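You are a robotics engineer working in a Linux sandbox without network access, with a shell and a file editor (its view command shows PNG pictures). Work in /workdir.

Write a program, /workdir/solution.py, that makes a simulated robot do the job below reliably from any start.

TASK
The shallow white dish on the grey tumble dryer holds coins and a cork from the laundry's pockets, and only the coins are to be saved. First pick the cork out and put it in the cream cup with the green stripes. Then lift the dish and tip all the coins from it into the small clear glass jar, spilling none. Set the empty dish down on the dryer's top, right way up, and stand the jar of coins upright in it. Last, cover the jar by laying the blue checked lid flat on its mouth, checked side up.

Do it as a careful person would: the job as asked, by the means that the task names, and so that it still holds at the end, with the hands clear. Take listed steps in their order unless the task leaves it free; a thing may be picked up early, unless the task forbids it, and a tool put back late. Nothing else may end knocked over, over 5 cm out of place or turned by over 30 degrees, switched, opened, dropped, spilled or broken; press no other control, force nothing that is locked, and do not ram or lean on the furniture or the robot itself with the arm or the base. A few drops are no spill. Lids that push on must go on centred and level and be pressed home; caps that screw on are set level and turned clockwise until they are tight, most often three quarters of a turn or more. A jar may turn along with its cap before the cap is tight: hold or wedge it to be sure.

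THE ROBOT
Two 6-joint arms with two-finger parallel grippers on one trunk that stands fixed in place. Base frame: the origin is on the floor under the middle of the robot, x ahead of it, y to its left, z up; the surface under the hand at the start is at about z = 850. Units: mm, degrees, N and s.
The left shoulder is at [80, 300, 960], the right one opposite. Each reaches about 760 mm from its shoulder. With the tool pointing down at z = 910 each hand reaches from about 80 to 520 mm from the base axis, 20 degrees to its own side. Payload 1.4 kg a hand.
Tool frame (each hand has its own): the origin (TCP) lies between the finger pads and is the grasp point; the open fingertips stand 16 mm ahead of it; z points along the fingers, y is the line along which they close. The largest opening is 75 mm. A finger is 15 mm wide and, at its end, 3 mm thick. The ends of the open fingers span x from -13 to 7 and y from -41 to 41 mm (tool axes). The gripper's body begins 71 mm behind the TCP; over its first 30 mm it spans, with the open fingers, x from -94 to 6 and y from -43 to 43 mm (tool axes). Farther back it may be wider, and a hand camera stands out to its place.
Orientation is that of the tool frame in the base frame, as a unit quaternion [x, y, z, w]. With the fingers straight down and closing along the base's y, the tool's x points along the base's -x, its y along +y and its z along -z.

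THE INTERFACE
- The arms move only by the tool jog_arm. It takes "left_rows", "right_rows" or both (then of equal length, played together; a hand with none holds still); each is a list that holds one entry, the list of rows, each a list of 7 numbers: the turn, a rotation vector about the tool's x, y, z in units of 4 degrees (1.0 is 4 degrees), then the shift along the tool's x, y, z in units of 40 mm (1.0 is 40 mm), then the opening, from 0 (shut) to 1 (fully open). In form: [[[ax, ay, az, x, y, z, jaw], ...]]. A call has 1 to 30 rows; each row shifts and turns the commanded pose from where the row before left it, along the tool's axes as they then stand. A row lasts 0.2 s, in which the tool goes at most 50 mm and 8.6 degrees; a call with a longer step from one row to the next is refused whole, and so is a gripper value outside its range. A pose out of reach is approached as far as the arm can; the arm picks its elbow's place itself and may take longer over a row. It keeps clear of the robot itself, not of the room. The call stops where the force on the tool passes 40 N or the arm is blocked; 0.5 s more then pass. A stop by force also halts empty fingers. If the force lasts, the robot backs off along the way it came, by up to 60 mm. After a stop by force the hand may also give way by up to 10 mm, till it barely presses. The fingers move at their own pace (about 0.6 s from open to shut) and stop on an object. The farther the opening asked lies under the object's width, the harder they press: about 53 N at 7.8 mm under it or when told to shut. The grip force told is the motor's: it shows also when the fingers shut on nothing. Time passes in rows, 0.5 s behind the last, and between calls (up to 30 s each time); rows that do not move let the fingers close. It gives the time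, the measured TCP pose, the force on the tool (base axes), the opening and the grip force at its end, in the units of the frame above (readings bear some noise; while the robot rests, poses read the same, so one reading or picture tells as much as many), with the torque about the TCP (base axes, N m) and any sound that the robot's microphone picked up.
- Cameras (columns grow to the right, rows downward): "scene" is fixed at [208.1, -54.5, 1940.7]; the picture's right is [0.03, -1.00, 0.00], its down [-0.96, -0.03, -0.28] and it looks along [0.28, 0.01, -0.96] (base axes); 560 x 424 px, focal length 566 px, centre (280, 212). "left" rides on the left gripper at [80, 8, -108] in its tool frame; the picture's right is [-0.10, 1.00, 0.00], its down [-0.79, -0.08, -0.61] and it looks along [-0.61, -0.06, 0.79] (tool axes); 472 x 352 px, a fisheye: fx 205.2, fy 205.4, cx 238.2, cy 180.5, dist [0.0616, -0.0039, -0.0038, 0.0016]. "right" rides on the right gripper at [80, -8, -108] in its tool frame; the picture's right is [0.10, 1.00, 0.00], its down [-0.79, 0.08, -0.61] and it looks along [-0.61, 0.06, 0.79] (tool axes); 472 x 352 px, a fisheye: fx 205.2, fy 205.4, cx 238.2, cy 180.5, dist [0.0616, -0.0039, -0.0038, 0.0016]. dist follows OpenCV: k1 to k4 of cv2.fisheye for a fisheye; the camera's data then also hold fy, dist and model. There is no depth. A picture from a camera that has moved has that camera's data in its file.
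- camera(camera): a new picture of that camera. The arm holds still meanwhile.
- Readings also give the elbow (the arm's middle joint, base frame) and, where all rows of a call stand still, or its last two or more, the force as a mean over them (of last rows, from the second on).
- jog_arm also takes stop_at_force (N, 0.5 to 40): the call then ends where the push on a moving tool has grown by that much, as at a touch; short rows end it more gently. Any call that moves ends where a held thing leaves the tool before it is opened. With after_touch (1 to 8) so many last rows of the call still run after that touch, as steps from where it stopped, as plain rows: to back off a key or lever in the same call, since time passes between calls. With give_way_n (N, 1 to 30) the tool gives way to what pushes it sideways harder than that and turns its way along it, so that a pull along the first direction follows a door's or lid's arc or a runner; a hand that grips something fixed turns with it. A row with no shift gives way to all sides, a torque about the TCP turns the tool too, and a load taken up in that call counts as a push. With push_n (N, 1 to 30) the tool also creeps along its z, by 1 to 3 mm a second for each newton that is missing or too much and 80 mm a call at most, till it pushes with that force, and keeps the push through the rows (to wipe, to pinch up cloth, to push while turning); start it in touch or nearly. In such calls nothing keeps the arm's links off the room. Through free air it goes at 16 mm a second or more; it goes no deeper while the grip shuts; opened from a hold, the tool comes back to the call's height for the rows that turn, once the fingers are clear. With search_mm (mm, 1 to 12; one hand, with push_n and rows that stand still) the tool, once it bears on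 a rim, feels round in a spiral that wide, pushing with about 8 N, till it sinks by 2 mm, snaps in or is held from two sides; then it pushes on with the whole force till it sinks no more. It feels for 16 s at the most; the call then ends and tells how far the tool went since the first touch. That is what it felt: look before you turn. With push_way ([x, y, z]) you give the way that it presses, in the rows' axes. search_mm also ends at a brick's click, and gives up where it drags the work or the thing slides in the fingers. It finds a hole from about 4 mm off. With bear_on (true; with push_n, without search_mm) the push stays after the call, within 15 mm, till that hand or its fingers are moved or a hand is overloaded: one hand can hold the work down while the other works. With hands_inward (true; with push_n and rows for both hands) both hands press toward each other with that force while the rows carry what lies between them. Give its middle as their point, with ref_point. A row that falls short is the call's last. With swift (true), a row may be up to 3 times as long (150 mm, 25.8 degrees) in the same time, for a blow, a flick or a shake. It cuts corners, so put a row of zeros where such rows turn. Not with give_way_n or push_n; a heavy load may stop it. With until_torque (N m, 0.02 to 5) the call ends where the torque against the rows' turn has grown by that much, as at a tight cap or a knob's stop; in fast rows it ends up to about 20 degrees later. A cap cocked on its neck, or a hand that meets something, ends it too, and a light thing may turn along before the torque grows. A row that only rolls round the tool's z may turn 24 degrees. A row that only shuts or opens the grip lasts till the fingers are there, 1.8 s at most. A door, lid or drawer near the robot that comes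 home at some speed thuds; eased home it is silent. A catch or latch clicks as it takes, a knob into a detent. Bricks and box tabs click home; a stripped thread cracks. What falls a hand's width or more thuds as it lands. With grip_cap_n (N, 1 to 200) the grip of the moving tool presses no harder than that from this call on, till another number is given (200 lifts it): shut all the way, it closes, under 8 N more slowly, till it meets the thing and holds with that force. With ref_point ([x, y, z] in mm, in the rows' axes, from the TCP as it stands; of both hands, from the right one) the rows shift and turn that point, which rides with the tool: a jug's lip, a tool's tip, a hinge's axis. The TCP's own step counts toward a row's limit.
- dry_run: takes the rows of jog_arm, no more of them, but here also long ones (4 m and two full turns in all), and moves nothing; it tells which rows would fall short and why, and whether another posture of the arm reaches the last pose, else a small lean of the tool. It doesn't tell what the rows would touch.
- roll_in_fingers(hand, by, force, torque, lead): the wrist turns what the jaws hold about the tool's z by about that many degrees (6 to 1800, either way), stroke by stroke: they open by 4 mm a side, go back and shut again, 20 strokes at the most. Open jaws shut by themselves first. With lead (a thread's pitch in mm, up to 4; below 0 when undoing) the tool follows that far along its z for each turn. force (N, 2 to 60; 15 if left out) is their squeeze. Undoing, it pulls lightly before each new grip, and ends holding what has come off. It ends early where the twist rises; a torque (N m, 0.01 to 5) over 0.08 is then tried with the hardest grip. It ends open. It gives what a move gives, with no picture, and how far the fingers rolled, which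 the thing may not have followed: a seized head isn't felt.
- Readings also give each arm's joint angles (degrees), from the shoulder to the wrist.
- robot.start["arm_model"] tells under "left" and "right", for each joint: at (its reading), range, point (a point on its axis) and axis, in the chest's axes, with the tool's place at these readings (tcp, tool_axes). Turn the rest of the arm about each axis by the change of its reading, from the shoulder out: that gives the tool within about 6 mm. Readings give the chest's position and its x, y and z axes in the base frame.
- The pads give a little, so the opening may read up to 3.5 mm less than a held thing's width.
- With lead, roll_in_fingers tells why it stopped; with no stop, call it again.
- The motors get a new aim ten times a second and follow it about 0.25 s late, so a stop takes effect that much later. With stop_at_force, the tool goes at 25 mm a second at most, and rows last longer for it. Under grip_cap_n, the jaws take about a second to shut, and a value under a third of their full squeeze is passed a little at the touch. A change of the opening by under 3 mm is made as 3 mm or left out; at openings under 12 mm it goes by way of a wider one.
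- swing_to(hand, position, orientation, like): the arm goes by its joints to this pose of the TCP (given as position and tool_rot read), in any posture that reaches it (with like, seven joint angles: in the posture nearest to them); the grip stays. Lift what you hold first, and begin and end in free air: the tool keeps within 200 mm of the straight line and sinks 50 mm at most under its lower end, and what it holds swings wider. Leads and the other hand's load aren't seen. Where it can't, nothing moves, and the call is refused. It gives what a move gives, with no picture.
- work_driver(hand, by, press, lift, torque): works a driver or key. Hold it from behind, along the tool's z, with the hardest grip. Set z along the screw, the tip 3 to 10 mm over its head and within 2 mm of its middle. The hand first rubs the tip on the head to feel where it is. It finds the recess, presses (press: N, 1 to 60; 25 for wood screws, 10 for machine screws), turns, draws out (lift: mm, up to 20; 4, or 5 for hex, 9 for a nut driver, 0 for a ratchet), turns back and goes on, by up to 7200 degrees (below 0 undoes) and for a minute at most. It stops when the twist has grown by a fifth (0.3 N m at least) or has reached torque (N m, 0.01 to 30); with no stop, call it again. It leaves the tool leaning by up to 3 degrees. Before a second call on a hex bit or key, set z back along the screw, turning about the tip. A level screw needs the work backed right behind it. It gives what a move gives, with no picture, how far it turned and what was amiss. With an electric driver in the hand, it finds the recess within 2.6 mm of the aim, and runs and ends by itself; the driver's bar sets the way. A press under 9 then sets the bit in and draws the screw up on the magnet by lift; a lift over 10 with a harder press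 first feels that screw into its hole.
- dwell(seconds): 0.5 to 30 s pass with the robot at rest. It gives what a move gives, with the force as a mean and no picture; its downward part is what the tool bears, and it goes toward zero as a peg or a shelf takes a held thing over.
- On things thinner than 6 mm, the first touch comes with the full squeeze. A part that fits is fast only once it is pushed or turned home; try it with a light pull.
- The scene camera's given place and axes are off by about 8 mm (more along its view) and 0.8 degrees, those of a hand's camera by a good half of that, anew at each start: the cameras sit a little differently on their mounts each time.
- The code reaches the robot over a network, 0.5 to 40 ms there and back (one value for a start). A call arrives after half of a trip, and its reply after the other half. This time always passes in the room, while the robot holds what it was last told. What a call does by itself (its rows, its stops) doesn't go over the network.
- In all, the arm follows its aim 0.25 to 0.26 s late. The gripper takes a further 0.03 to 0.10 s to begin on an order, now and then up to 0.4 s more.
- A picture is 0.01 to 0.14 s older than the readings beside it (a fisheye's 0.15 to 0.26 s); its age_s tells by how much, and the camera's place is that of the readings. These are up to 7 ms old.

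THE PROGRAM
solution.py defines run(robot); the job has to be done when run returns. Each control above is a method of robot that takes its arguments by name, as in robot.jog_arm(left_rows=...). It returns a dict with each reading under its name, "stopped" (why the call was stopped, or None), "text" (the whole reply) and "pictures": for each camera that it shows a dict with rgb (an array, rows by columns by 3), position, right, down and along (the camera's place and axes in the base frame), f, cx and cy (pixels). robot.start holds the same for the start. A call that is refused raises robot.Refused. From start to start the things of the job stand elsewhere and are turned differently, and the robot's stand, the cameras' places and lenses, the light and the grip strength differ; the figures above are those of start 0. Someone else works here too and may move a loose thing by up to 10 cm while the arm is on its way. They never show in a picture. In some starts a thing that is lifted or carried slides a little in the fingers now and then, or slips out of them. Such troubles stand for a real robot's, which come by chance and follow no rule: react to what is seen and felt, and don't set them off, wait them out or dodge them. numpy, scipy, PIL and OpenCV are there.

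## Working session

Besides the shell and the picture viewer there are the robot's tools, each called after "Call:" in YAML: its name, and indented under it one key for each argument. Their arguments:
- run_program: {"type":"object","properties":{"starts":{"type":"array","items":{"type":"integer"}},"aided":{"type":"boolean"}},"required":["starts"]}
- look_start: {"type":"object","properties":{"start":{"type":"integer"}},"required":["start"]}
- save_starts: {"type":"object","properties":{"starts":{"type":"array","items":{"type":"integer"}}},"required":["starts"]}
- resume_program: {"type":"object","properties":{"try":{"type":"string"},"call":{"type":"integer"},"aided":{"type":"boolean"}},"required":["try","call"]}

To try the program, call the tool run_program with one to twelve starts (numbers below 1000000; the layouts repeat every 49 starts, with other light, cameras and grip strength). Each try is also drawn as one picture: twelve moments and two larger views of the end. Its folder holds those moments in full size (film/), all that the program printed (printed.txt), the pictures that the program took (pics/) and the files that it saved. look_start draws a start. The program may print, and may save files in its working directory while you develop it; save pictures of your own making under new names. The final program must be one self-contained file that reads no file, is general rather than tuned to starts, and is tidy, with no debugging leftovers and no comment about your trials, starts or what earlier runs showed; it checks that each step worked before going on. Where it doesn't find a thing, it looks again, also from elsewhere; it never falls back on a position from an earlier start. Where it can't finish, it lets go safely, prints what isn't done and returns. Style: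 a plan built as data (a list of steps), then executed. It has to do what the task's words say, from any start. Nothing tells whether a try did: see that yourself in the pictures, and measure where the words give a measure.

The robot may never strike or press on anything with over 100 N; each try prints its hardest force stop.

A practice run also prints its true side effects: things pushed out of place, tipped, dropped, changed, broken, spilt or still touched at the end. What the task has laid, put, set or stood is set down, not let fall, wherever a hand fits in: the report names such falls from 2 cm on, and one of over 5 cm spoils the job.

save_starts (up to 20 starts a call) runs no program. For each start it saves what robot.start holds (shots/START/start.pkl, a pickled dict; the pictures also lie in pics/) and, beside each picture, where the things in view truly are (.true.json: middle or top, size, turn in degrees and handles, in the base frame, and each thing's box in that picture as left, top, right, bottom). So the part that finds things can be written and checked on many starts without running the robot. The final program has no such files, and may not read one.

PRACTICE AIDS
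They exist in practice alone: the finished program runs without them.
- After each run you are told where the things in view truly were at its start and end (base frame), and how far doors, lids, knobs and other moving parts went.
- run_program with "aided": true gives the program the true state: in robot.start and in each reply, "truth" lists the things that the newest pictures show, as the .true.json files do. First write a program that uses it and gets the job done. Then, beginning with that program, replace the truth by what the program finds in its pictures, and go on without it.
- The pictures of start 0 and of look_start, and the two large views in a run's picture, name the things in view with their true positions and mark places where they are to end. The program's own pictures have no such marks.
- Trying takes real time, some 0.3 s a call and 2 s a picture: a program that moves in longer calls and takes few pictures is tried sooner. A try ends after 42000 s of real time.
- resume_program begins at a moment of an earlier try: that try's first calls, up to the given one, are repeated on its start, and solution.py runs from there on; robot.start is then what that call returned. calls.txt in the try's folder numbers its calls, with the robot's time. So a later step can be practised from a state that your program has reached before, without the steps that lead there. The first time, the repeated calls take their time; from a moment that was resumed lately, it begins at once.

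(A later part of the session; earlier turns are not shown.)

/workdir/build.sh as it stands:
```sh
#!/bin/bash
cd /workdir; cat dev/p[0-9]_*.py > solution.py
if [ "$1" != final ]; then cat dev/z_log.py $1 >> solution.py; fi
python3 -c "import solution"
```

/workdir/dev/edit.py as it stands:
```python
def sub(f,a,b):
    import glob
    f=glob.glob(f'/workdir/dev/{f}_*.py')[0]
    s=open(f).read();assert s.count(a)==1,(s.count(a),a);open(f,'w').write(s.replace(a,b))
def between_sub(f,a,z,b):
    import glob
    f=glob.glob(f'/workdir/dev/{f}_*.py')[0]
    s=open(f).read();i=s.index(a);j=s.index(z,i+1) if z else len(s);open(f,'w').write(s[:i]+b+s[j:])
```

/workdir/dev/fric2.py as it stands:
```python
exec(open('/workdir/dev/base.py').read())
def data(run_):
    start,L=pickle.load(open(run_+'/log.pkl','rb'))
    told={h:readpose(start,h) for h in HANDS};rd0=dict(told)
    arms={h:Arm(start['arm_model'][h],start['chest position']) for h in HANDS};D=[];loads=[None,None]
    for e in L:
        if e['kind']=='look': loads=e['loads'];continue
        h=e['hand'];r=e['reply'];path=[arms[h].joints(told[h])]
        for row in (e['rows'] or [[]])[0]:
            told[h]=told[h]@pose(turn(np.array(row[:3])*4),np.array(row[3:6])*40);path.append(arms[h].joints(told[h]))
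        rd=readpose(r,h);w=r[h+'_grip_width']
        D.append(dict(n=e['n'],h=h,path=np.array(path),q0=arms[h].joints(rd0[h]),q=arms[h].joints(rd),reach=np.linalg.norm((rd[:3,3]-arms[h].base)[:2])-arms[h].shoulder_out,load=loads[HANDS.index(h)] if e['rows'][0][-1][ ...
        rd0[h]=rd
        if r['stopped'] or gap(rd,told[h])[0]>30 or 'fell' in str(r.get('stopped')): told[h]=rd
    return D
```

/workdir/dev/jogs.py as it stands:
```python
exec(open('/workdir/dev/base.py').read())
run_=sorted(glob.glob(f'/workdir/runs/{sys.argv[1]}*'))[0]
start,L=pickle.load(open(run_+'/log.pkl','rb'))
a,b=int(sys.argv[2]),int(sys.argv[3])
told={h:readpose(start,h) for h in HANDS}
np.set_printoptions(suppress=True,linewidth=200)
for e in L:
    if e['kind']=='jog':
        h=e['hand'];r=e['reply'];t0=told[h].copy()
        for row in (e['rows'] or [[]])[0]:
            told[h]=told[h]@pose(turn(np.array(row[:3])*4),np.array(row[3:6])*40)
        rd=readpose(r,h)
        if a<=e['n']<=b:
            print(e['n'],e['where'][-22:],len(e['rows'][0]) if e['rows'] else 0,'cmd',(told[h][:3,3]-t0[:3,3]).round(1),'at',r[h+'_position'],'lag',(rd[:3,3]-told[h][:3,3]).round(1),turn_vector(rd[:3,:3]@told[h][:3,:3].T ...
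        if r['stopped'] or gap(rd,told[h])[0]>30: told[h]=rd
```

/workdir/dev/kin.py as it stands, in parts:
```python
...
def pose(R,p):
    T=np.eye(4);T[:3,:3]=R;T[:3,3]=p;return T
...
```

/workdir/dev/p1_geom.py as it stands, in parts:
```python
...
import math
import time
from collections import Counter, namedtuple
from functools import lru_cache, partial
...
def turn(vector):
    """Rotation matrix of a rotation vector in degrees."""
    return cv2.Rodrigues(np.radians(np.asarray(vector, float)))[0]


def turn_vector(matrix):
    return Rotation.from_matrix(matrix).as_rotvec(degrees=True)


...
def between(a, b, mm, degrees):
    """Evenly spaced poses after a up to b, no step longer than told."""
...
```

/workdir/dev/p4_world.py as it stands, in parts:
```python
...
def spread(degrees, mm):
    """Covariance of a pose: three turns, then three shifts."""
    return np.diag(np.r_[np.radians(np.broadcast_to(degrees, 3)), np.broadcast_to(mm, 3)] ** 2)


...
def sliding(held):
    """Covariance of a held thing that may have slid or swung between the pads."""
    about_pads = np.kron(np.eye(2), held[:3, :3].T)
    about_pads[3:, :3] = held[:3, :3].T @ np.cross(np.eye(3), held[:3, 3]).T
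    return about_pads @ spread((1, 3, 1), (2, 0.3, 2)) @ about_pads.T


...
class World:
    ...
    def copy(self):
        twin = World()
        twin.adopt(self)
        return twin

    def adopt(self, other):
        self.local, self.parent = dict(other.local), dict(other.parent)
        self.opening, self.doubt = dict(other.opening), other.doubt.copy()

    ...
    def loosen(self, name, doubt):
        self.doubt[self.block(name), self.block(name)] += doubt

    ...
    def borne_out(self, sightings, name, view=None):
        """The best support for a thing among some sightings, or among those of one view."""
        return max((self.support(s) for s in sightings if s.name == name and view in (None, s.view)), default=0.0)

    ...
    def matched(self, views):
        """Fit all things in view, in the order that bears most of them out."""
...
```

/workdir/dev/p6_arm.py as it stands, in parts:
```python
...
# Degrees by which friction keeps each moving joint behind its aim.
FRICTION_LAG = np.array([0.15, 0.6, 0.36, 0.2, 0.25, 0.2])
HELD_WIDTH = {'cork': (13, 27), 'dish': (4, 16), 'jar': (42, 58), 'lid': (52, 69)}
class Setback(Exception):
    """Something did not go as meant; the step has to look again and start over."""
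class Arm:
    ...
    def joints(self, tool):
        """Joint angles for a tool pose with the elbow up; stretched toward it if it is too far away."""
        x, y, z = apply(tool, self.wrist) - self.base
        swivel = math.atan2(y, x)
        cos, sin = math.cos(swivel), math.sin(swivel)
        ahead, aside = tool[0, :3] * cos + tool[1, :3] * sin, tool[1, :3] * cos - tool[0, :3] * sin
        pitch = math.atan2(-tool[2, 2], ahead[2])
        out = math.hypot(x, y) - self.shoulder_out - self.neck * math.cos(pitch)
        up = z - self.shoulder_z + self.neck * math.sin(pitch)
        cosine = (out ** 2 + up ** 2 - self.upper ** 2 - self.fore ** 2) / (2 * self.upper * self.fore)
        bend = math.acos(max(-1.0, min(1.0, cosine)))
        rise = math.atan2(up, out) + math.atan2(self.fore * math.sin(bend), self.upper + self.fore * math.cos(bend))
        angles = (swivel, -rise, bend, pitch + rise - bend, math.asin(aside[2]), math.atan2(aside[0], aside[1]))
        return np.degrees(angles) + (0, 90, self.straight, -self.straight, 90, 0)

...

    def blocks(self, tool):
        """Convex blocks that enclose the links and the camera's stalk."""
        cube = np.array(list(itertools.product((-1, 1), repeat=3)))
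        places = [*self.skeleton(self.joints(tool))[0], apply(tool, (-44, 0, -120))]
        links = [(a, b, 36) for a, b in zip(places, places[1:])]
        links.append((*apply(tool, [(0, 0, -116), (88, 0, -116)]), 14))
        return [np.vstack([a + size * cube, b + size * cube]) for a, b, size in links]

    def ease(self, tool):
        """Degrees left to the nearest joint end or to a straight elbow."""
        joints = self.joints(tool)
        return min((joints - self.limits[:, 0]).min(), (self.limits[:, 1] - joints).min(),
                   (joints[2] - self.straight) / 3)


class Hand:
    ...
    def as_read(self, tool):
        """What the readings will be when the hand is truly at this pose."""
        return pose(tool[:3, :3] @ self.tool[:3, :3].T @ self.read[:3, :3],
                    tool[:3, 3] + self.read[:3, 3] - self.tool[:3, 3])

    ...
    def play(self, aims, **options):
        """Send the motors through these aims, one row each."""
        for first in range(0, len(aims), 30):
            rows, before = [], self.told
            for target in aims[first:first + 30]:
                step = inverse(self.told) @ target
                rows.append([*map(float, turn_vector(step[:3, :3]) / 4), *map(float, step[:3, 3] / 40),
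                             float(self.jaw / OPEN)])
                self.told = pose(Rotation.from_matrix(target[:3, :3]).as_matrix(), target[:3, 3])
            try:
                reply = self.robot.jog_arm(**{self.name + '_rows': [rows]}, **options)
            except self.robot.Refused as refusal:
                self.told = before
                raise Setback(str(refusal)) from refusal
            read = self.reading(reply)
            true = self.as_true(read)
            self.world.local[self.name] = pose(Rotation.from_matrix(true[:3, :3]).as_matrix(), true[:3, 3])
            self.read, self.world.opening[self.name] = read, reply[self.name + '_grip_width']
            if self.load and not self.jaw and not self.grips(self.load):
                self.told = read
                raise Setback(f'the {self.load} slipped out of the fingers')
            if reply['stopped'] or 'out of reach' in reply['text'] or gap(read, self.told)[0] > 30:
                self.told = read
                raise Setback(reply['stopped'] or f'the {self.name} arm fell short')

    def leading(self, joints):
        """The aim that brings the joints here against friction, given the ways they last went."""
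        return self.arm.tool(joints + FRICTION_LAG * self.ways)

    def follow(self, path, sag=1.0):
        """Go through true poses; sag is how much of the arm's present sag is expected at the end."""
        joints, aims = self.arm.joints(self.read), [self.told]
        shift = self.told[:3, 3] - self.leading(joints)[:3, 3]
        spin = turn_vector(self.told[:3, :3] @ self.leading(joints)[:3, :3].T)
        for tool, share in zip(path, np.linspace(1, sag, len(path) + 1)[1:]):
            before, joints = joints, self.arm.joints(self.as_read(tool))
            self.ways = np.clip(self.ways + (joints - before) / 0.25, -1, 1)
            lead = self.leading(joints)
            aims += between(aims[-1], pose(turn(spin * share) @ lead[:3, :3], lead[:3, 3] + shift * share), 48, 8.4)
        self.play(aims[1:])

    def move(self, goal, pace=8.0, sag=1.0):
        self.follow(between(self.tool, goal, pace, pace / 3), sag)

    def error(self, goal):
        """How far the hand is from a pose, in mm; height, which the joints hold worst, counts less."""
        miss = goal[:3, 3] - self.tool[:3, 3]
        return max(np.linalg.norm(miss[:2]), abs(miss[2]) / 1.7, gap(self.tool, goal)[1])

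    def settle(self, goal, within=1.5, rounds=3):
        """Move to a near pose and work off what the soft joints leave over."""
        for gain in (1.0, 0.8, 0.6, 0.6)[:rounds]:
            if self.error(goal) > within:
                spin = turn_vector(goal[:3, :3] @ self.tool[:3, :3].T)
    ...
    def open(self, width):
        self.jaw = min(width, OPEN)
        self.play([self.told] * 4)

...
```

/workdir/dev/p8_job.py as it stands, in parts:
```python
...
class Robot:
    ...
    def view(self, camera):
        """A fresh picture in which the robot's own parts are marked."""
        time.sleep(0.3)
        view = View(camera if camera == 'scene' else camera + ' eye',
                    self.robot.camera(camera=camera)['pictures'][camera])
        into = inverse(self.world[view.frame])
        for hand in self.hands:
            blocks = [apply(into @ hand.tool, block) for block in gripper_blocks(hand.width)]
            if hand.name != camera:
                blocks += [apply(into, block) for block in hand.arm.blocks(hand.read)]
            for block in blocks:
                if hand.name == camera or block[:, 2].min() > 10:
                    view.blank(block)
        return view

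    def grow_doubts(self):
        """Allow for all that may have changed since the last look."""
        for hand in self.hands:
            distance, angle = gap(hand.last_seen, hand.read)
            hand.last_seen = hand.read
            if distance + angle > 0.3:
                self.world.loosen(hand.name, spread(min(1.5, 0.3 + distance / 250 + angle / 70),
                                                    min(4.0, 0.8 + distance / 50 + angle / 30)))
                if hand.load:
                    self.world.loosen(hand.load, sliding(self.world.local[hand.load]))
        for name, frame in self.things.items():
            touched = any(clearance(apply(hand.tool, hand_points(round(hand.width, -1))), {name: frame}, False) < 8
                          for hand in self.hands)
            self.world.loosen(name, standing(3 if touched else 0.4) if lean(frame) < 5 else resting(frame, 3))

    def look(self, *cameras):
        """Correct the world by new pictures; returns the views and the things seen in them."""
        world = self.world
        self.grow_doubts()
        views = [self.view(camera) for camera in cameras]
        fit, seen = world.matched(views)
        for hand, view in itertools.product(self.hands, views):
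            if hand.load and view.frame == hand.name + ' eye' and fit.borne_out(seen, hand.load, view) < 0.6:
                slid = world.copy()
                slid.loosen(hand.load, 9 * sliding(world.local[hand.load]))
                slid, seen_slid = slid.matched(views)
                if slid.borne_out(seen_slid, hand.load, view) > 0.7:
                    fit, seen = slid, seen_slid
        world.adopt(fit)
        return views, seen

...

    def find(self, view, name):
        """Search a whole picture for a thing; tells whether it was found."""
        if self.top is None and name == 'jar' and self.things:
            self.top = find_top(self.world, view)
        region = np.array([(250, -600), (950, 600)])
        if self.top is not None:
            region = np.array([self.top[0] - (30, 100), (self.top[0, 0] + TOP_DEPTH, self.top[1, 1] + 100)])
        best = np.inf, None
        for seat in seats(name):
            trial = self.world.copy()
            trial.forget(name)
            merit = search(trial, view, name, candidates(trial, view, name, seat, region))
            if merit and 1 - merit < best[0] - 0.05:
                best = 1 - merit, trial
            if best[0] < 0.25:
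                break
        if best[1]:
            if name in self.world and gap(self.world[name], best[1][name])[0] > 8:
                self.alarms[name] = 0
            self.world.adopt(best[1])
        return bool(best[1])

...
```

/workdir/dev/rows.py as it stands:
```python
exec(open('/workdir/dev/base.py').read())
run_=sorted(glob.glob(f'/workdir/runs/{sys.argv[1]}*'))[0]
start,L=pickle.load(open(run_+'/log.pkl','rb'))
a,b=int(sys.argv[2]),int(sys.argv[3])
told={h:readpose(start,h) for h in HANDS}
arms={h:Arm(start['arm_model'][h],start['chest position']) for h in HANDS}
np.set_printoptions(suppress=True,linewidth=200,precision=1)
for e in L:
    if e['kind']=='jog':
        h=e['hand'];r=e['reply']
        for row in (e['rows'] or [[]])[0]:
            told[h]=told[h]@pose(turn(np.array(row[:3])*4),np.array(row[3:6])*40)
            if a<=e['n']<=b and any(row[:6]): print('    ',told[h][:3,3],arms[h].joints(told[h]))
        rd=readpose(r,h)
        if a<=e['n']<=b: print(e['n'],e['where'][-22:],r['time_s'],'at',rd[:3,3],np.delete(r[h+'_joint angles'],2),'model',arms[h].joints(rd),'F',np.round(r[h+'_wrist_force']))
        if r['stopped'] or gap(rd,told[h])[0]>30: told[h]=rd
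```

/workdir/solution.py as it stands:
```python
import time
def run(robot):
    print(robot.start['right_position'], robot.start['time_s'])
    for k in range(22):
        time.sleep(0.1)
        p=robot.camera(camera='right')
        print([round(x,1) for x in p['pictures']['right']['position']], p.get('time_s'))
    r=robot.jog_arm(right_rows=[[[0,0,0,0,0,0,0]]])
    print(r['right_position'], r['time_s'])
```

```bash
cd /workdir && python3 - <<'EOF'
exec(open('dev/edit.py').read())
sub('p6','FRICTION_LAG = np.array([0.15, 0.6, 0.36, 0.2, 0.25, 0.2])','FRICTION_LAG = np.array([0.15, 0.72, 0.36, 0.2, 0.25, 0.2])\nLEAST_BEND = 6.0            # of the elbow')
sub('p6','bend = math.acos(max(-1.0, min(1.0, cosine)))','bend = max(math.acos(max(-1.0, min(1.0, cosine))), math.radians(LEAST_BEND))')
sub('p6','(joints[2] - self.straight) / 3)','(joints[2] - self.straight - LEAST_BEND) / 2)')
sub('p6','''    def blocks(self, tool):''','''    def nearest(self, tool):
        """This pose, or one as near to it as the joints allow."""
        return self.tool(np.clip(self.joints(tool), *self.limits.T))

    def blocks(self, tool):''')
sub('p6','gap(read, self.told)[0] > 30:','gap(read, self.told)[0] > 50:')
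between_sub('p6','    def follow(','    def move(','''    def follow(self, path, sag=1.0):
        """Go through true poses; sag is how much of the arm's present sag is expected at the end."""
        joints, aims = self.arm.joints(self.read), [self.told]
        shift = self.told[:3, 3] - self.leading(joints)[:3, 3]
        spin = turn_vector(self.told[:3, :3] @ self.leading(joints)[:3, :3].T)
        for tool, share in zip(path, np.linspace(1, sag, len(path) + 1)[1:]):
            before, joints = joints, self.arm.joints(self.as_read(tool))
            self.ways = np.clip(self.ways + (joints - before) / 0.25, -1, 1)
            elbow_pace = 2 + gap(self.arm.tool(before), self.arm.tool(joints))[0] / 5
            for step in np.linspace(before, joints, 2 + int(abs(joints[2] - before[2]) / elbow_pace))[1:]:
                lead = self.leading(step)
                lead = self.arm.nearest(pose(turn(spin * share) @ lead[:3, :3], lead[:3, 3] + shift * share))
                aims += between(aims[-1], lead, 48, 8.4)
        self.play(aims[1:])

    def rest(self):
        """Hold still until the arm has stopped swaying."""
        for _ in range(4):
            before = self.read
            self.play([self.told])
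            if gap(before, self.read)[0] < 1.5:
                return

''')
sub('p8','''        time.sleep(0.3)
''','')
sub('p1','import time\n','')
sub('p8','''        """Allow for all that may have changed since the last look."""
        for hand in self.hands:
            distance''','''        """Let the hands come to rest, and allow for all that may have changed since the last look."""
        for hand in self.hands:
            if hand.last_seen is not hand.read:
                hand.rest()
            distance''')
between_sub('p8','    def look(','    def find(','''    def look(self, *cameras, sought=()):
        """Correct the world by new pictures; returns the views and the things seen in them.

        If a hand's camera misses its load or a sought thing, the load or the hand is allowed to be further off.
        """
        world = self.world
        self.grow_doubts()
        views = [self.view(camera) for camera in cameras]
        fit, seen = world.matched(views)
        for hand, view in itertools.product(self.hands, views):
            suspects = [(name, hand.name, spread(1.5, 5), 0.0) for name in sought]
            if hand.load:
                suspects.insert(0, (hand.load, hand.load, 9 * sliding(world.local[hand.load]), 0.6))
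            for name, frame, doubt, enough in suspects:
                if view.frame == hand.name + ' eye' and fit.borne_out(seen, name, view) <= enough:
                    looser = world.copy()
                    looser.loosen(frame, doubt)
                    other_fit, other_seen = looser.matched(views)
                    if other_fit.borne_out(other_seen, name, view) > enough + 0.1:
                        world, fit, seen = looser, other_fit, other_seen
        self.world.adopt(fit)
        return views, seen

    def watch(self, hand, *names, scene=False):
        """Look, and stop if one of these things is gone, unless that has twice proved a false alarm."""
        views, seen = self.look(hand.name, *['scene'] * scene, sought=names)
        for name in names:
            if not self.world.borne_out(seen, name) and not scene:
                seen = seen + self.look('scene')[1]
            if not self.world.borne_out(seen, name) and self.alarms[name] < 2:
                self.alarms[name] += 1
                self.missing.add(name)
                raise Setback(f'the {name} is not where it was')
        return views

''')
EOF
sed -i 's/\[0\]>30/[0]>50/' dev/jogs.py dev/rows.py dev/resume.py dev/fric2.py
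cat dev/t_plan.py | head -30; time python3 dev/t_plan.py 2>&1 | tail -32 | cut -c1-170
```

```text
exec(open('/workdir/dev/base.py').read())
class Rb: pass
def pit(T): return int(round(np.degrees(np.arcsin(-T[2,2]))))
def cork(H,th):
    c,g=plan_cork(H,th)
    if not g: return c,'NONE'
    tool=into_cup(g.hand,inverse(g.tool),th)[1];pts=apply(tool@inverse(g.tool),thing_points('cork'))
    return c,f'{g.hand.name[0]} {c:.0f} p{pit(g.tool)}>{pit(tool)} r{tool[2,1]:.1f} fall {pts[:,2].min()-5:.0f}/{pts[:,2].mean()-25:.0f} off {np.linalg.norm(pts.mean(0)[:2]):.0f}'
for s in map(int,sys.argv[1:]) if sys.argv[1:] else range(30):
    r=Rb();r.start=pickle.load(open(f'shots/{s}/start.pkl','rb'));TT=json.load(open(f'shots/{s}/pics/000_scene.true.json'))['things']
    th={n:pose(at=c) for n,c in truth(TT).items()};W=World();H=[Hand(h,r,W) for h in HANDS];t=time.time()
    c=np.array([x for x in TT if 'top' in x][0]['top'][:2]);top=np.array([c-(275,290),c+(275,290)])
    c,o=cork(H,th);o=f'{s} cork '+o
    if c>50:
        c2,h=plan_halt(H,top,'cork',th,partial(plan_cork,H));o+=f' HALT {c2:.0f} '
        if h: o+=f'{h[0].hand.name[0]} {h[1][:2].round()} '+cork(H,{**th,'cork':pose(at=h[1])})[1]
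    th=without(th,'cork');o+=f' ({time.time()-t:.1f})'
    co=np.array([5,-15,0]);c,g=plan_pour(H,th,co)
    if g:
        p=best_pour(g.hand,inverse(g.tool),th,co)[1];o+=f' | pour {g.hand.name[0]} {c:.0f} lip {p.lip-heading(g.tool[:3,2]):.0f} ({p.lip:.0f}) head {p.heading:.0f}'
    else: o+=' | pour NONE'
    print(o,round(time.time()-t,1),flush=True)
Traceback (most recent call last):
  File "/workdir/dev/t_plan.py", line 11, in <module>
    th={n:pose(at=c) for n,c in truth(TT).items()};W=World();H=[Hand(h,r,W) for h in HANDS];t=time.time()
                                                                                              ^^^^
NameError: name 'time' is not defined. Did you forget to import 'time'?
real	0m0.574s
user	0m0.586s
sys	0m0.085s
```

```bash
cd /workdir && sed -i '1s/.*/import glob,pickle,json,sys,time/' dev/base.py; nproc; time python3 dev/t_plan.py 2>&1 | tail -32 | cut -c1-170
```

```text
2
0 cork r 46 p55>20 r0.0 fall 28/30 off 0 (1.6) | pour r 22 lip -45 (-40) head -78 2.4
1 cork NONE HALT 67 r [451.   1.] l 47 p55>17 r0.0 fall 34/36 off 19 (13.1) | pour r 7 lip -68 (-56) head -49 13.4
2 cork r 77 p35>17 r0.0 fall 35/36 off 23 HALT 77 r [451.   1.] l 47 p55>17 r0.0 fall 34/36 off 19 (18.1) | pour r 7 lip -68 (-61) head -55 18.4
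3 cork l 53 p35>20 r0.0 fall 26/27 off 0 HALT 46 r [451.   1.] l 32 p61>20 r0.0 fall 28/30 off 0 (13.2) | pour r 17 lip -45 (-62) head -41 15.1
4 cork r 20 p55>50 r0.0 fall 9/9 off 0 (1.1) | pour r 19 lip -52 (-56) head -64 2.2
5 cork r 60 p38>17 r0.0 fall 34/36 off 14 HALT 64 r [451.   1.] r 43 p61>17 r0.0 fall 34/36 off 14 (26.6) | pour r 7 lip -68 (-56) head -51 26.9
6 cork r 20 p55>50 r0.0 fall 9/9 off 0 (1.0) | pour r 18 lip -52 (-69) head -50 2.7
7 cork r 55 p55>27 r0.0 fall 31/33 off 19 HALT 45 r [426. -49.] l 32 p61>20 r0.0 fall 28/30 off 0 (24.0) | pour l 17 lip -37 (-76) head -128 26.3
8 cork r 37 p55>31 r0.0 fall 22/24 off 0 (1.5) | pour r 20 lip -52 (-37) head -65 2.6
9 cork r 60 p38>17 r0.0 fall 34/36 off 19 HALT 60 r [451.   1.] l 43 p61>17 r0.0 fall 34/36 off 14 (19.5) | pour r 10 lip -60 (-68) head -61 19.8
10 cork l 41 p38>35 r0.0 fall 19/18 off 0 (2.0) | pour r 21 lip -45 (-29) head -56 3.0
11 cork r 17 p55>55 r0.0 fall 7/6 off 0 (0.8) | pour l 18 lip -37 (-86) head -133 2.4
12 cork l 42 p61>31 r0.0 fall 22/24 off 0 (2.0) | pour r 16 lip -60 (-37) head -30 2.8
13 cork r 34 p55>35 r0.0 fall 19/21 off 0 (3.0) | pour r 22 lip -45 (-54) head -78 4.1
14 cork r 34 p55>35 r0.0 fall 19/21 off 0 (2.1) | pour l 18 lip -45 (-78) head -130 3.6
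15 cork r 21 p55>50 r0.0 fall 9/9 off 0 (0.7) | pour l 17 lip -52 (-77) head -138 2.1
16 cork r 39 p41>27 r0.0 fall 23/24 off 0 (1.3) | pour r 10 lip -60 (-68) head -59 1.7
17 cork l 31 p35>55 r0.0 fall 4/6 off 0 (2.9) | pour l 16 lip -45 (-74) head -127 4.4
18 cork r 30 p55>38 r0.0 fall 17/18 off 0 (1.4) | pour r 17 lip -52 (-57) head -69 2.6
19 cork r 17 p55>55 r0.0 fall 7/6 off 0 (0.8) | pour r 21 lip -52 (-61) head -83 2.4
20 cork r 28 p45>41 r0.0 fall 15/15 off 0 (0.9) | pour r 16 lip -45 (-51) head -45 2.5
21 cork r 41 p55>27 r0.0 fall 25/27 off 0 (1.5) | pour r 22 lip -45 (-54) head -73 2.6
22 cork r 40 p41>31 r0.0 fall 23/24 off 8 (1.5) | pour r 16 lip -45 (-51) head -49 3.1
23 cork NONE HALT 94 r [451.   1.] l 72 p55>20 r0.5 fall 43/45 off 8 (24.4) | pour l 14 lip -60 (-70) head -107 25.1
24 cork r 77 p41>17 r0.0 fall 40/42 off 19 HALT 79 r [451.  26.] r 65 p61>14 r0.0 fall 44/45 off 8 (18.2) | pour l 14 lip -45 (-89) head -137 19.7
25 cork r 69 p41>17 r0.0 fall 34/36 off 27 HALT 48 r [426. 101.] l 32 p61>23 r0.0 fall 28/30 off 0 (19.1) | pour r 20 lip -45 (-57) head -57 20.4
26 cork r 102 p45>14 r-0.6 fall 46/48 off 14 HALT 103 r [451.   1.] r 84 p55>14 r-0.6 fall 47/48 off 14 (19.5) | pour r 21 lip -60 (-28) head -64 20.5
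27 cork l 64 p35>17 r0.0 fall 32/33 off 14 HALT 59 r [451.   1.] l 43 p61>17 r0.0 fall 34/36 off 14 (14.8) | pour r 11 lip -68 (-66) head -27 15.8
28 cork r 40 p41>27 r0.0 fall 23/24 off 0 (1.2) | pour r 18 lip -52 (-64) head -66 2.1
29 cork r 61 p55>17 r0.0 fall 34/36 off 19 HALT 62 r [426. -99.] r 47 p55>17 r0.0 fall 34/36 off 19 (16.4) | pour r 15 lip -45 (-62) head -58 17.6
real	4m49.222s
user	4m24.405s
sys	0m0.363s
```

```bash
cd /workdir && sed -i "s/if extra or r\['stopped'\]: print(f\"  !! #{_S\['n'\]} {_where()}\", r\['stopped'\], extra)/if extra: print(('#' if extra == ['heard: thud'] and 'tip_coins>' in _where() and 'take' not in _where() else '') + f\"  !! #{_S['n']} {_where()}\", extra)/" dev/z_log.py && grep -n 'if extra' dev/z_log.py && ./build.sh
```

```text
22:                if extra: print(('#' if extra == ['heard: thud'] and 'tip_coins>' in _where() and 'take' not in _where() else '') + f"  !! #{_S['n']} {_where()}", extra)
```

Call:
run_program:
  starts: [8,9,10,11,12,13]
  aided: true

```text
start 8: the program ran to its end; ended at 274 s after 237 calls; force stops 0; side effects: none; picture: runs/018_start8/film.png
truly, at the start (base frame, mm): cork middle [562.0, -147.0, 878.0], turned -90.0 degrees; rinsed cider cup middle [710.0, -28.0, 879.0], turned 105.0 degrees; trinket dish middle [550.0, -165.0, 862.0], turned -90.0 degrees; yoghurt jar middle [485.0, -31.0, 884.0], turned 165.0 degrees; coin middle [544.0, -179.0, 863.0], turned -170.0 degrees; coin middle [566.0, -181.0, 861.0], turned -51.0 degrees; tumble dryer top top [635.0, -50.0, 850.0], turned -90.0 degrees; spare jam lid middle [607.0, 137.0, 855.0], turned 43.0 degrees; tumble dryer start button middle [344.0, -305.0, 760.0], slid to -0.0 (shut 0.0, open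 2.0); washing machine start button middle [354.0, 345.0, 760.0], slid to -0.0 (shut 0.0, open 2.0); tumble dryer power button middle [344.0, -200.0, 760.0], slid to -0.0 (shut 0.0, open 2.0); washing machine power button middle [354.0, 450.0, 760.0], slid to -0.0 (shut 0.0, open 2.0); tumble dryer water tank middle [418.0, 138.0, 768.0], slid to 0.0 (shut 0.0, open 200.0); tumble dryer program dial middle [336.0, -45.0, 776.0], turned to 0.0 degrees (shut 0.0, open 315.0); washing machine program dial middle [346.0, 605.0, 776.0], turned to 0.0 degrees (shut 0.0, open 315.0); guest towel middle [620.0, 600.0, 861.0], its own corners [[404.0, 726.0, 853.0], [405.0, 718.0, 859.0], [402.0, 713.0, 864.0], [420.0, 720.0, 870.0]], 26% lying open
truly, at the end (base frame, mm): cork middle [701.0, -38.0, 874.0], turned -102.0 degrees; rinsed cider cup middle [710.0, -28.0, 879.0], turned 105.0 degrees; trinket dish middle [445.0, 135.0, 862.0], turned -67.0 degrees; yoghurt jar middle [444.0, 137.0, 892.0], turned -179.0 degrees; coin middle [446.0, 127.0, 866.0], turned -77.0 degrees; coin middle [441.0, 143.0, 865.0], turned 139.0 degrees; tumble dryer top top [635.0, -50.0, 850.0], turned -90.0 degrees; spare jam lid middle [443.0, 139.0, 931.0], turned 50.0 degrees; tumble dryer start button middle [344.0, -305.0, 760.0], slid to -0.0 (shut 0.0, open 2.0); guest towel middle [620.0, 600.0, 861.0], its own corners [[404.0, 726.0, 853.0], [405.0, 718.0, 859.0], [402.0, 713.0, 864.0], [420.0, 720.0, 870.0]], 26% lying open; tumble dryer power button middle [344.0, -200.0, 760.0], slid to -0.0 (shut 0.0, open 2.0); tumble dryer water tank middle [418.0, 138.0, 768.0], slid to 0.0 (shut 0.0, open 200.0)
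truly, parts that move: tumble dryer start button slides from 0 (shut) to 2 (open) mm: -0 at the start, -0 to -0 on the way, -0 at the end; washing machine start button slides from 0 (shut) to 2 (open) mm: -0 at the start, -0 to -0 on the way, -0 at the end; tumble dryer power button slides from 0 (shut) to 2 (open) mm: -0 at the start, -0 to -0 on the way, -0 at the end; washing machine power button slides from 0 (shut) to 2 (open) mm: -0 at the start, -0 to -0 on the way, -0 at the end; tumble dryer water tank slides from 0 (shut) to 200 (open) mm: 0 at the start, 0 to 0 on the way, 0 at the end; tumble dryer program dial turns from 0 (shut) to 315 (open) degrees: 0 at the start, 0 to 0 on the way, 0 at the end; washing machine program dial turns from 0 (shut) to 315 (open) degrees: 0 at the start, 0 to 0 on the way, 0 at the end; washing machine soap drawer slides from 0 (shut) to 200 (open) mm: 0 at the start, 0 to 0 on the way, 0 at the end
  !! #109 tip_coins>move ['heard: thud, thud']
All steps are done.

start 9: the program ran to its end; ended at 283 s after 244 calls; force stops 0; side effects: none; picture: runs/018_start9/film.png
truly, at the start (base frame, mm): cork middle [679.0, -152.0, 878.0], turned -90.0 degrees; rinsed cider cup middle [778.0, 11.0, 879.0], turned 60.0 degrees; trinket dish middle [667.0, -170.0, 862.0], turned -90.0 degrees; yoghurt jar middle [594.0, -9.0, 884.0], turned 35.0 degrees; coin middle [661.0, -184.0, 863.0], turned -170.0 degrees; coin middle [683.0, -186.0, 861.0], turned -51.0 degrees; tumble dryer top top [585.0, 0.0, 850.0], turned -90.0 degrees; spare jam lid middle [615.0, 246.0, 855.0], turned -161.0 degrees; tumble dryer water tank middle [368.0, 188.0, 768.0], slid to 0.0 (shut 0.0, open 200.0); tumble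 dryer start button middle [294.0, -255.0, 760.0], slid to -0.0 (shut 0.0, open 2.0); tumble dryer power button middle [294.0, -150.0, 760.0], slid to -0.0 (shut 0.0, open 2.0); tumble dryer program dial middle [286.0, 5.0, 776.0], turned to 0.0 degrees (shut 0.0, open 315.0); washing machine program dial middle [296.0, 655.0, 776.0], turned to 0.0 degrees (shut 0.0, open 315.0); guest towel middle [570.0, 650.0, 861.0], its own corners [[354.0, 776.0, 853.0], [355.0, 768.0, 859.0], [352.0, 763.0, 864.0], [370.0, 770.0, 870.0]], 26% lying open
truly, at the end (base frame, mm): cork middle [777.0, 16.0, 876.0], turned -156.0 degrees; rinsed cider cup middle [778.0, 12.0, 879.0], turned 60.0 degrees; trinket dish middle [518.0, 118.0, 862.0], turned -63.0 degrees; yoghurt jar middle [518.0, 119.0, 892.0], turned 43.0 degrees; coin middle [514.0, 113.0, 867.0], turned -65.0 degrees; coin middle [515.0, 128.0, 865.0], turned -18.0 degrees; tumble dryer top top [585.0, 0.0, 850.0], turned -90.0 degrees; spare jam lid middle [516.0, 121.0, 931.0], turned -178.0 degrees; guest towel middle [570.0, 650.0, 861.0], its own corners [[354.0, 776.0, 853.0], [355.0, 768.0, 859.0], [352.0, 763.0, 864.0], [370.0, 770.0, 870.0]], 26% lying open; tumble dryer water tank middle [368.0, 188.0, 768.0], slid to 0.0 (shut 0.0, open 200.0)
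truly, parts that move: tumble dryer water tank slides from 0 (shut) to 200 (open) mm: 0 at the start, 0 to 0 on the way, 0 at the end; tumble dryer start button slides from 0 (shut) to 2 (open) mm: -0 at the start, -0 to -0 on the way, -0 at the end; tumble dryer power button slides from 0 (shut) to 2 (open) mm: -0 at the start, -0 to -0 on the way, -0 at the end; tumble dryer program dial turns from 0 (shut) to 315 (open) degrees: 0 at the start, 0 to 0 on the way, 0 at the end; washing machine program dial turns from 0 (shut) to 315 (open) degrees: 0 at the start, 0 to 0 on the way, 0 at the end; washing machine start button slides from 0 (shut) to 2 (open) mm: -0 at the start, -0 to -0 on the way, -0 at the end; washing machine power button slides from 0 (shut) to 2 (open) mm: -0 at the start, -0 to -0 on the way, -0 at the end
All steps are done.

start 10: the program ran to its end; ended at 283 s after 234 calls; force stops 0; side effects: none; picture: runs/018_start10/film.png
truly, at the start (base frame, mm): cork middle [562.0, -143.0, 878.0], turned -90.0 degrees; rinsed cider cup middle [725.0, 118.0, 879.0], turned 57.0 degrees; trinket dish middle [550.0, -161.0, 862.0], turned -90.0 degrees; yoghurt jar middle [446.0, -38.0, 884.0], turned -68.0 degrees; coin middle [544.0, -175.0, 863.0], turned -170.0 degrees; coin middle [566.0, -177.0, 861.0], turned -51.0 degrees; tumble dryer top top [635.0, -50.0, 850.0], turned -90.0 degrees; spare jam lid middle [424.0, 100.0, 855.0], turned -176.0 degrees; tumble dryer start button middle [344.0, -305.0, 760.0], slid to -0.0 (shut 0.0, open 2.0); washing machine start button middle [354.0, 345.0, 760.0], slid to -0.0 (shut 0.0, open 2.0); tumble dryer power button middle [344.0, -200.0, 760.0], slid to -0.0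 (shut 0.0, open 2.0); washing machine power button middle [354.0, 450.0, 760.0], slid to -0.0 (shut 0.0, open 2.0); tumble dryer water tank middle [418.0, 138.0, 768.0], slid to 0.0 (shut 0.0, open 200.0); tumble dryer program dial middle [336.0, -45.0, 776.0], turned to 0.0 degrees (shut 0.0, open 315.0); washing machine program dial middle [346.0, 605.0, 776.0], turned to 0.0 degrees (shut 0.0, open 315.0); guest towel middle [620.0, 600.0, 861.0], its own corners [[404.0, 726.0, 853.0], [405.0, 718.0, 859.0], [402.0, 713.0, 864.0], [420.0, 720.0, 870.0]], 26% lying open
truly, at the end (base frame, mm): cork middle [720.0, 109.0, 874.0], turned -45.0 degrees; rinsed cider cup middle [725.0, 118.0, 879.0], turned 57.0 degrees; trinket dish middle [548.0, -154.0, 862.0], turned -100.0 degrees; yoghurt jar middle [548.0, -154.0, 892.0], turned -88.0 degrees; tumble dryer top top [635.0, -50.0, 850.0], turned -90.0 degrees; spare jam lid middle [547.0, -154.0, 931.0], turned 154.0 degrees; tumble dryer start button middle [344.0, -305.0, 760.0], slid to -0.0 (shut 0.0, open 2.0); guest towel middle [620.0, 600.0, 861.0], its own corners [[404.0, 726.0, 853.0], [405.0, 718.0, 859.0], [402.0, 713.0, 864.0], [420.0, 720.0, 870.0]], 26% lying open
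truly, parts that move: tumble dryer start button slides from 0 (shut) to 2 (open) mm: -0 at the start, -0 to -0 on the way, -0 at the end; washing machine start button slides from 0 (shut) to 2 (open) mm: -0 at the start, -0 to -0 on the way, -0 at the end; tumble dryer power button slides from 0 (shut) to 2 (open) mm: -0 at the start, -0 to -0 on the way, -0 at the end; washing machine power button slides from 0 (shut) to 2 (open) mm: -0 at the start, -0 to -0 on the way, -0 at the end; tumble dryer water tank slides from 0 (shut) to 200 (open) mm: 0 at the start, 0 to 0 on the way, 0 at the end; tumble dryer program dial turns from 0 (shut) to 315 (open) degrees: 0 at the start, 0 to 0 on the way, 0 at the end; washing machine program dial turns from 0 (shut) to 315 (open) degrees: 0 at the start, 0 to 0 on the way, 0 at the end; washing machine soap drawer slides from 0 (shut) to 200 (open) mm: 0 at the start, 0 to 0 on the way, 0 at the end
All steps are done.

start 11: the program ran to its end; ended at 345 s after 290 calls; force stops 1, the hardest at 40 N; side effects: none; picture: runs/018_start11/film.png
truly, at the start (base frame, mm): cork middle [484.0, -152.0, 878.0], turned -90.0 degrees; rinsed cider cup middle [545.0, 64.0, 879.0], turned 95.0 degrees; trinket dish middle [472.0, -170.0, 862.0], turned -90.0 degrees; yoghurt jar middle [412.0, 40.0, 884.0], turned -97.0 degrees; coin middle [466.0, -184.0, 863.0], turned -170.0 degrees; coin middle [488.0, -186.0, 861.0], turned -51.0 degrees; tumble dryer top top [635.0, 0.0, 850.0], turned -90.0 degrees; spare jam lid middle [473.0, 203.0, 855.0], turned 160.0 degrees; tumble dryer start button middle [344.0, -255.0, 760.0], slid to -0.0 (shut 0.0, open 2.0); washing machine start button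 middle [354.0, 395.0, 760.0], slid to -0.0 (shut 0.0, open 2.0); tumble dryer water tank middle [418.0, 188.0, 768.0], slid to 0.0 (shut 0.0, open 200.0); tumble dryer power button middle [344.0, -150.0, 760.0], slid to -0.0 (shut 0.0, open 2.0); washing machine power button middle [354.0, 500.0, 760.0], slid to -0.0 (shut 0.0, open 2.0); tumble dryer program dial middle [336.0, 5.0, 776.0], turned to 0.0 degrees (shut 0.0, open 315.0); washing machine program dial middle [346.0, 655.0, 776.0], turned to 0.0 degrees (shut 0.0, open 315.0); guest towel middle [620.0, 650.0, 861.0], its own corners [[404.0, 776.0, 853.0], [405.0, 768.0, 859.0], [402.0, 763.0, 864.0], [420.0, 770.0, 870.0]], 26% lying open
truly, at the end (base frame, mm): cork middle [537.0, 48.0, 874.0], turned -126.0 degrees; rinsed cider cup middle [536.0, 58.0, 879.0], turned 92.0 degrees; trinket dish middle [661.0, 185.0, 862.0], turned -57.0 degrees; yoghurt jar middle [660.0, 185.0, 892.0], turned -76.0 degrees; coin middle [665.0, 197.0, 871.0], turned 125.0 degrees; coin middle [652.0, 180.0, 865.0], turned 3.0 degrees; coin middle [665.0, 176.0, 863.0], turned 159.0 degrees; tumble dryer top top [635.0, 0.0, 850.0], turned -90.0 degrees; spare jam lid middle [659.0, 184.0, 931.0], turned 169.0 degrees; washing machine program dial middle [346.0, 655.0, 776.0], turned to 0.0 degrees (shut 0.0, open 315.0); tumble dryer start button middle [344.0, -255.0, 760.0], slid to -0.0 (shut 0.0, open 2.0); guest towel middle [620.0, 650.0, 861.0], its own corners [[404.0, 776.0, 853.0], [405.0, 768.0, 859.0], [402.0, 763.0, 864.0], [420.0, 770.0, 870.0]], 26% lying open; tumble dryer water tank middle [418.0, 188.0, 768.0], slid to 0.0 (shut 0.0, open 200.0)
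truly, parts that move: tumble dryer start button slides from 0 (shut) to 2 (open) mm: -0 at the start, -0 to -0 on the way, -0 at the end; washing machine start button slides from 0 (shut) to 2 (open) mm: -0 at the start, -0 to -0 on the way, -0 at the end; tumble dryer water tank slides from 0 (shut) to 200 (open) mm: 0 at the start, 0 to 0 on the way, 0 at the end; tumble dryer power button slides from 0 (shut) to 2 (open) mm: -0 at the start, -0 to -0 on the way, -0 at the end; washing machine power button slides from 0 (shut) to 2 (open) mm: -0 at the start, -0 to -0 on the way, -0 at the end; tumble dryer program dial turns from 0 (shut) to 315 (open) degrees: 0 at the start, 0 to 0 on the way, 0 at the end; washing machine program dial turns from 0 (shut) to 315 (open) degrees: 0 at the start, 0 to 0 on the way, 0 at the end
 recover>move ['stops so far: 1, the hardest at 40 N']
  !! #251 stack>survey>take_stock>look>grow_doubts>rest ['stops so far: 1, the hardest at 40 N']
  !! #253 stack>take>pick_up>travel ['stops so far: 1, the hardest at 40 N']
  !! #254 stack>take>pick_up>look>grow_doubts>rest ['stops so far: 1, the hardest at 40 N']
  !! #257 stack>take>pick_up>home_in>settle>move ['stops so far: 1, the hardest at 40 N']
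  !! #258 stack>take>pick_up>home_in>look>grow_doubts>rest ['stops so far: 1, the hardest at 40 N']
  !! #260 stack>take>pick_up>home_in>settle>move ['stops so far: 1, the hardest at 40 N']
  !! #261 stack>take>pick_up>home_in>look>grow_doubts>rest ['stops so far: 1, the hardest at 40 N']
  !! #263 stack>take>pick_up>shut ['stops so far: 1, the hardest at 40 N']
  !! #264 stack>take>pick_up>move ['stops so far: 1, the hardest at 40 N']
  !! #265 stack>take>pick_up>look>grow_doubts>rest ['stops so far: 1, the hardest at 40 N']
  !! #267 stack>stand>put_down>travel ['stops so far: 1, the hardest at 40 N']
  !! #268 stack>stand>put_down>look>grow_doubts>rest ['stops so far: 1, the hardest at 40 N']
  !! #272 stack>stand>put_down>home_in>settle>move ['stops so far: 1, the hardest at 40 N']
  !! #273 stack>stand>put_down>home_in>look>grow_doubts>rest ['stops so far: 1, the hardest at 40 N']
  !! #274 stack>stand>put_down>home_in>look>grow_doubts>rest ['stops so far: 1, the hardest at 40 N']
  !! #275 stack>stand>put_down>home_in>look>grow_doubts>rest ['stops so far: 1, the hardest at 40 N']
  !! #276 stack>stand>put_down>home_in>look>grow_doubts>rest ['stops so far: 1, the hardest at 40 N']
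  !! #278 stack>stand>put_down>home_in>settle>move ['stops so far: 1, the hardest at 40 N']
  !! #279 stack>stand>put_down>move ['stops so far: 1, the hardest at 40 N']
  !! #280 stack>stand>put_down>look>grow_doubts>rest ['stops so far: 1, the hardest at 40 N']
  !! #281 stack>stand>put_down>look>grow_doubts>rest ['stops so far: 1, the hardest at 40 N']
  !! #283 stack>stand>put_down>move ['stops so far: 1, the hardest at 40 N']
  !! #284 stack>stand>put_down>open ['stops so far: 1, the hardest at 40 N']
  !! #285 stack>stand>put_down>move ['stops so far: 1, the hardest at 40 N']
  !! #286 stack>stand>put_down>look>grow_doubts>rest ['stops so far: 1, the hardest at 40 N']
  !! #288 stacked>clear_hands>park>travel ['stops so far: 1, the hardest at 40 N']
  !! #289 stacked>survey>take_stock>look>grow_doubts>rest ['stops so far: 1, the hardest at 40 N']
All steps are done.

start 12: the program ran to its end; ended at 153 s after 148 calls; force stops 0; side effects: none; picture: runs/018_start12/film.png
truly, at the start (base frame, mm): cork middle [512.0, 128.0, 878.0], turned -90.0 degrees; rinsed cider cup middle [754.0, 292.0, 879.0], turned 128.0 degrees; trinket dish middle [500.0, 110.0, 862.0], turned -90.0 degrees; yoghurt jar middle [354.0, 207.0, 884.0], turned -171.0 degrees; coin middle [494.0, 96.0, 863.0], turned -170.0 degrees; coin middle [516.0, 94.0, 861.0], turned -51.0 degrees; tumble dryer top top [585.0, 200.0, 850.0], turned -90.0 degrees; spare jam lid middle [438.0, 377.0, 855.0], turned -145.0 degrees; tumble dryer water tank middle [368.0, 388.0, 768.0], slid to 0.0 (shut 0.0, open 200.0); tumble dryer program dial middle [286.0, 205.0, 776.0], turned to 0.0 degrees (shut 0.0, open 315.0); plug middle [829.0, -330.0, 873.0], turned -90.0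 degrees
truly, at the end (base frame, mm): cork middle [770.0, 284.0, 874.0], turned -136.0 degrees; rinsed cider cup middle [754.0, 292.0, 879.0], turned 128.0 degrees; trinket dish middle [418.0, 62.0, 862.0], turned -69.0 degrees; yoghurt jar middle [354.0, 207.0, 884.0], turned -171.0 degrees; coin middle [416.0, 48.0, 862.0], turned -141.0 degrees; coin middle [438.0, 56.0, 859.0], turned -22.0 degrees; tumble dryer top top [585.0, 200.0, 850.0], turned -90.0 degrees; spare jam lid middle [438.0, 377.0, 855.0], turned -145.0 degrees; tumble dryer water tank middle [368.0, 388.0, 768.0], slid to 0.0 (shut 0.0, open 200.0); tumble dryer program dial middle [286.0, 205.0, 776.0], turned to 0.0 degrees (shut 0.0, open 315.0)
truly, parts that move: tumble dryer water tank slides from 0 (shut) to 200 (open) mm: 0 at the start, 0 to 0 on the way, 0 at the end; tumble dryer program dial turns from 0 (shut) to 315 (open) degrees: 0 at the start, 0 to 0 on the way, 0 at the end; tumble dryer start button slides from 0 (shut) to 2 (open) mm: -0 at the start, -0 to -0 on the way, -0 at the end; tumble dryer power button slides from 0 (shut) to 2 (open) mm: -0 at the start, -0 to -0 on the way, -0 at the end; washing machine start button slides from 0 (shut) to 2 (open) mm: -0 at the start, -0 to -0 on the way, -0 at the end
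  !! #88 tip_coins>travel ['right hand out of reach, approached as far as the arm can: row 21 (row 21: the arm would meet the other arm; short by 14.0 mm and 1.0 degrees)']
  !! setback #88 tip_coins>travel: ('the right arm fell short',)
Setback: the right arm fell short.
  !! #96 tip_coins>travel ['right hand out of reach, approached as far as the arm can: row 2 (row 2: the arm would meet the other arm; short by 12.0 mm and 0.0 degrees)']
  !! setback #96 tip_coins>travel: ('the right arm fell short',)
Setback: the right arm fell short.
  !! #104 tip_coins>travel ['right hand out of reach, approached as far as the arm can: row 2 (row 2: the arm would meet the other arm; short by 13.0 mm and 0.0 degrees)']
  !! setback #104 tip_coins>travel: ('the right arm fell short',)
Setback: the right arm fell short.
  !! #112 tip_coins>travel ['right hand out of reach, approached as far as the arm can: row 2 (row 2: the arm would meet the other arm; short by 13.0 mm and 0.0 degrees)']
  !! setback #112 tip_coins>travel: ('the right arm fell short',)
Setback: the right arm fell short.
  !! #120 tip_coins>travel ['right hand out of reach, approached as far as the arm can: row 2 (row 2: the arm would meet the other arm; short by 13.0 mm and 0.0 degrees)']
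  !! setback #120 tip_coins>travel: ('the right arm fell short',)
Setback: the right arm fell short.
  !! #128 tip_coins>travel ['right hand out of reach, approached as far as the arm can: row 2 (row 2: the arm would meet the other arm; short by 13.0 mm and 0.0 degrees)']
  !! setback #128 tip_coins>travel: ('the right arm fell short',)
Setback: the right arm fell short.
Not done: tip the coins into the jar; set the empty dish down; stand the jar in the dish; lay the lid on the jar.

start 13: the program ran to its end; ended at 279 s after 243 calls; force stops 0; side effects: none; picture: runs/018_start13/film.png
truly, at the start (base frame, mm): cork middle [471.0, -202.0, 878.0], turned -90.0 degrees; rinsed cider cup middle [712.0, -103.0, 879.0], turned -173.0 degrees; trinket dish middle [459.0, -220.0, 862.0], turned -90.0 degrees; yoghurt jar middle [436.0, -106.0, 884.0], turned -176.0 degrees; coin middle [453.0, -234.0, 863.0], turned -170.0 degrees; coin middle [475.0, -236.0, 861.0], turned -51.0 degrees; tumble dryer top top [635.0, -50.0, 850.0], turned -90.0 degrees; spare jam lid middle [503.0, 124.0, 855.0], turned -152.0 degrees; tumble dryer start button middle [344.0, -305.0, 760.0], slid to -0.0 (shut 0.0, open 2.0); washing machine start button middle [354.0, 345.0, 760.0], slid to -0.0 (shut 0.0, open 2.0); tumble dryer power button middle [344.0, -200.0, 760.0], slid to -0.0 (shut 0.0, open 2.0); washing machine power button middle [354.0, 450.0, 760.0], slid to -0.0 (shut 0.0, open 2.0); tumble dryer water tank middle [418.0, 138.0, 768.0], slid to 0.0 (shut 0.0, open 200.0); tumble dryer program dial middle [336.0, -45.0, 776.0], turned to 0.0 degrees (shut 0.0, open 315.0); washing machine program dial middle [346.0, 605.0, 776.0],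 turned to 0.0 degrees (shut 0.0, open 315.0); guest towel middle [620.0, 600.0, 861.0], its own corners [[404.0, 726.0, 853.0], [405.0, 718.0, 859.0], [402.0, 713.0, 864.0], [420.0, 720.0, 870.0]], 26% lying open
truly, at the end (base frame, mm): cork middle [730.0, -100.0, 874.0], turned -127.0 degrees; rinsed cider cup middle [712.0, -103.0, 879.0], turned -173.0 degrees; trinket dish middle [472.0, -258.0, 862.0], turned -76.0 degrees; yoghurt jar middle [471.0, -257.0, 892.0], turned 163.0 degrees; coin middle [473.0, -249.0, 863.0], turned -92.0 degrees; coin middle [470.0, -267.0, 866.0], turned -59.0 degrees; coin middle [463.0, -258.0, 865.0], turned -100.0 degrees; tumble dryer top top [635.0, -50.0, 850.0], turned -90.0 degrees; spare jam lid middle [467.0, -258.0, 931.0], turned 171.0 degrees; washing machine program dial middle [346.0, 605.0, 776.0], turned to 0.0 degrees (shut 0.0, open 315.0); washing machine power button middle [354.0, 450.0, 760.0], slid to -0.0 (shut 0.0, open 2.0); washing machine start button middle [354.0, 345.0, 760.0], slid to -0.0 (shut 0.0, open 2.0); tumble dryer start button middle [344.0, -305.0, 760.0], slid to -0.0 (shut 0.0, open 2.0); guest towel middle [620.0, 600.0, 861.0], its own corners [[404.0, 726.0, 853.0], [405.0, 718.0, 859.0], [402.0, 713.0, 864.0], [420.0, 720.0, 870.0]], 26% lying open; washing machine soap drawer middle [437.0, 786.0, 770.0], slid to 0.0 (shut 0.0, open 200.0)
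truly, parts that move: tumble dryer start button slides from 0 (shut) to 2 (open) mm: -0 at the start, -0 to -0 on the way, -0 at the end; washing machine start button slides from 0 (shut) to 2 (open) mm: -0 at the start, -0 to -0 on the way, -0 at the end; tumble dryer power button slides from 0 (shut) to 2 (open) mm: -0 at the start, -0 to -0 on the way, -0 at the end; washing machine power button slides from 0 (shut) to 2 (open) mm: -0 at the start, -0 to -0 on the way, -0 at the end; tumble dryer water tank slides from 0 (shut) to 200 (open) mm: 0 at the start, 0 to 0 on the way, 0 at the end; tumble dryer program dial turns from 0 (shut) to 315 (open) degrees: 0 at the start, 0 to 0 on the way, 0 at the end; washing machine program dial turns from 0 (shut) to 315 (open) degrees: 0 at the start, 0 to 0 on the way, 0 at the end; washing machine soap drawer slides from 0 (shut) to 200 (open) mm: 0 at the start, 0 to 0 on the way, 0 at the end
All steps are done.
```

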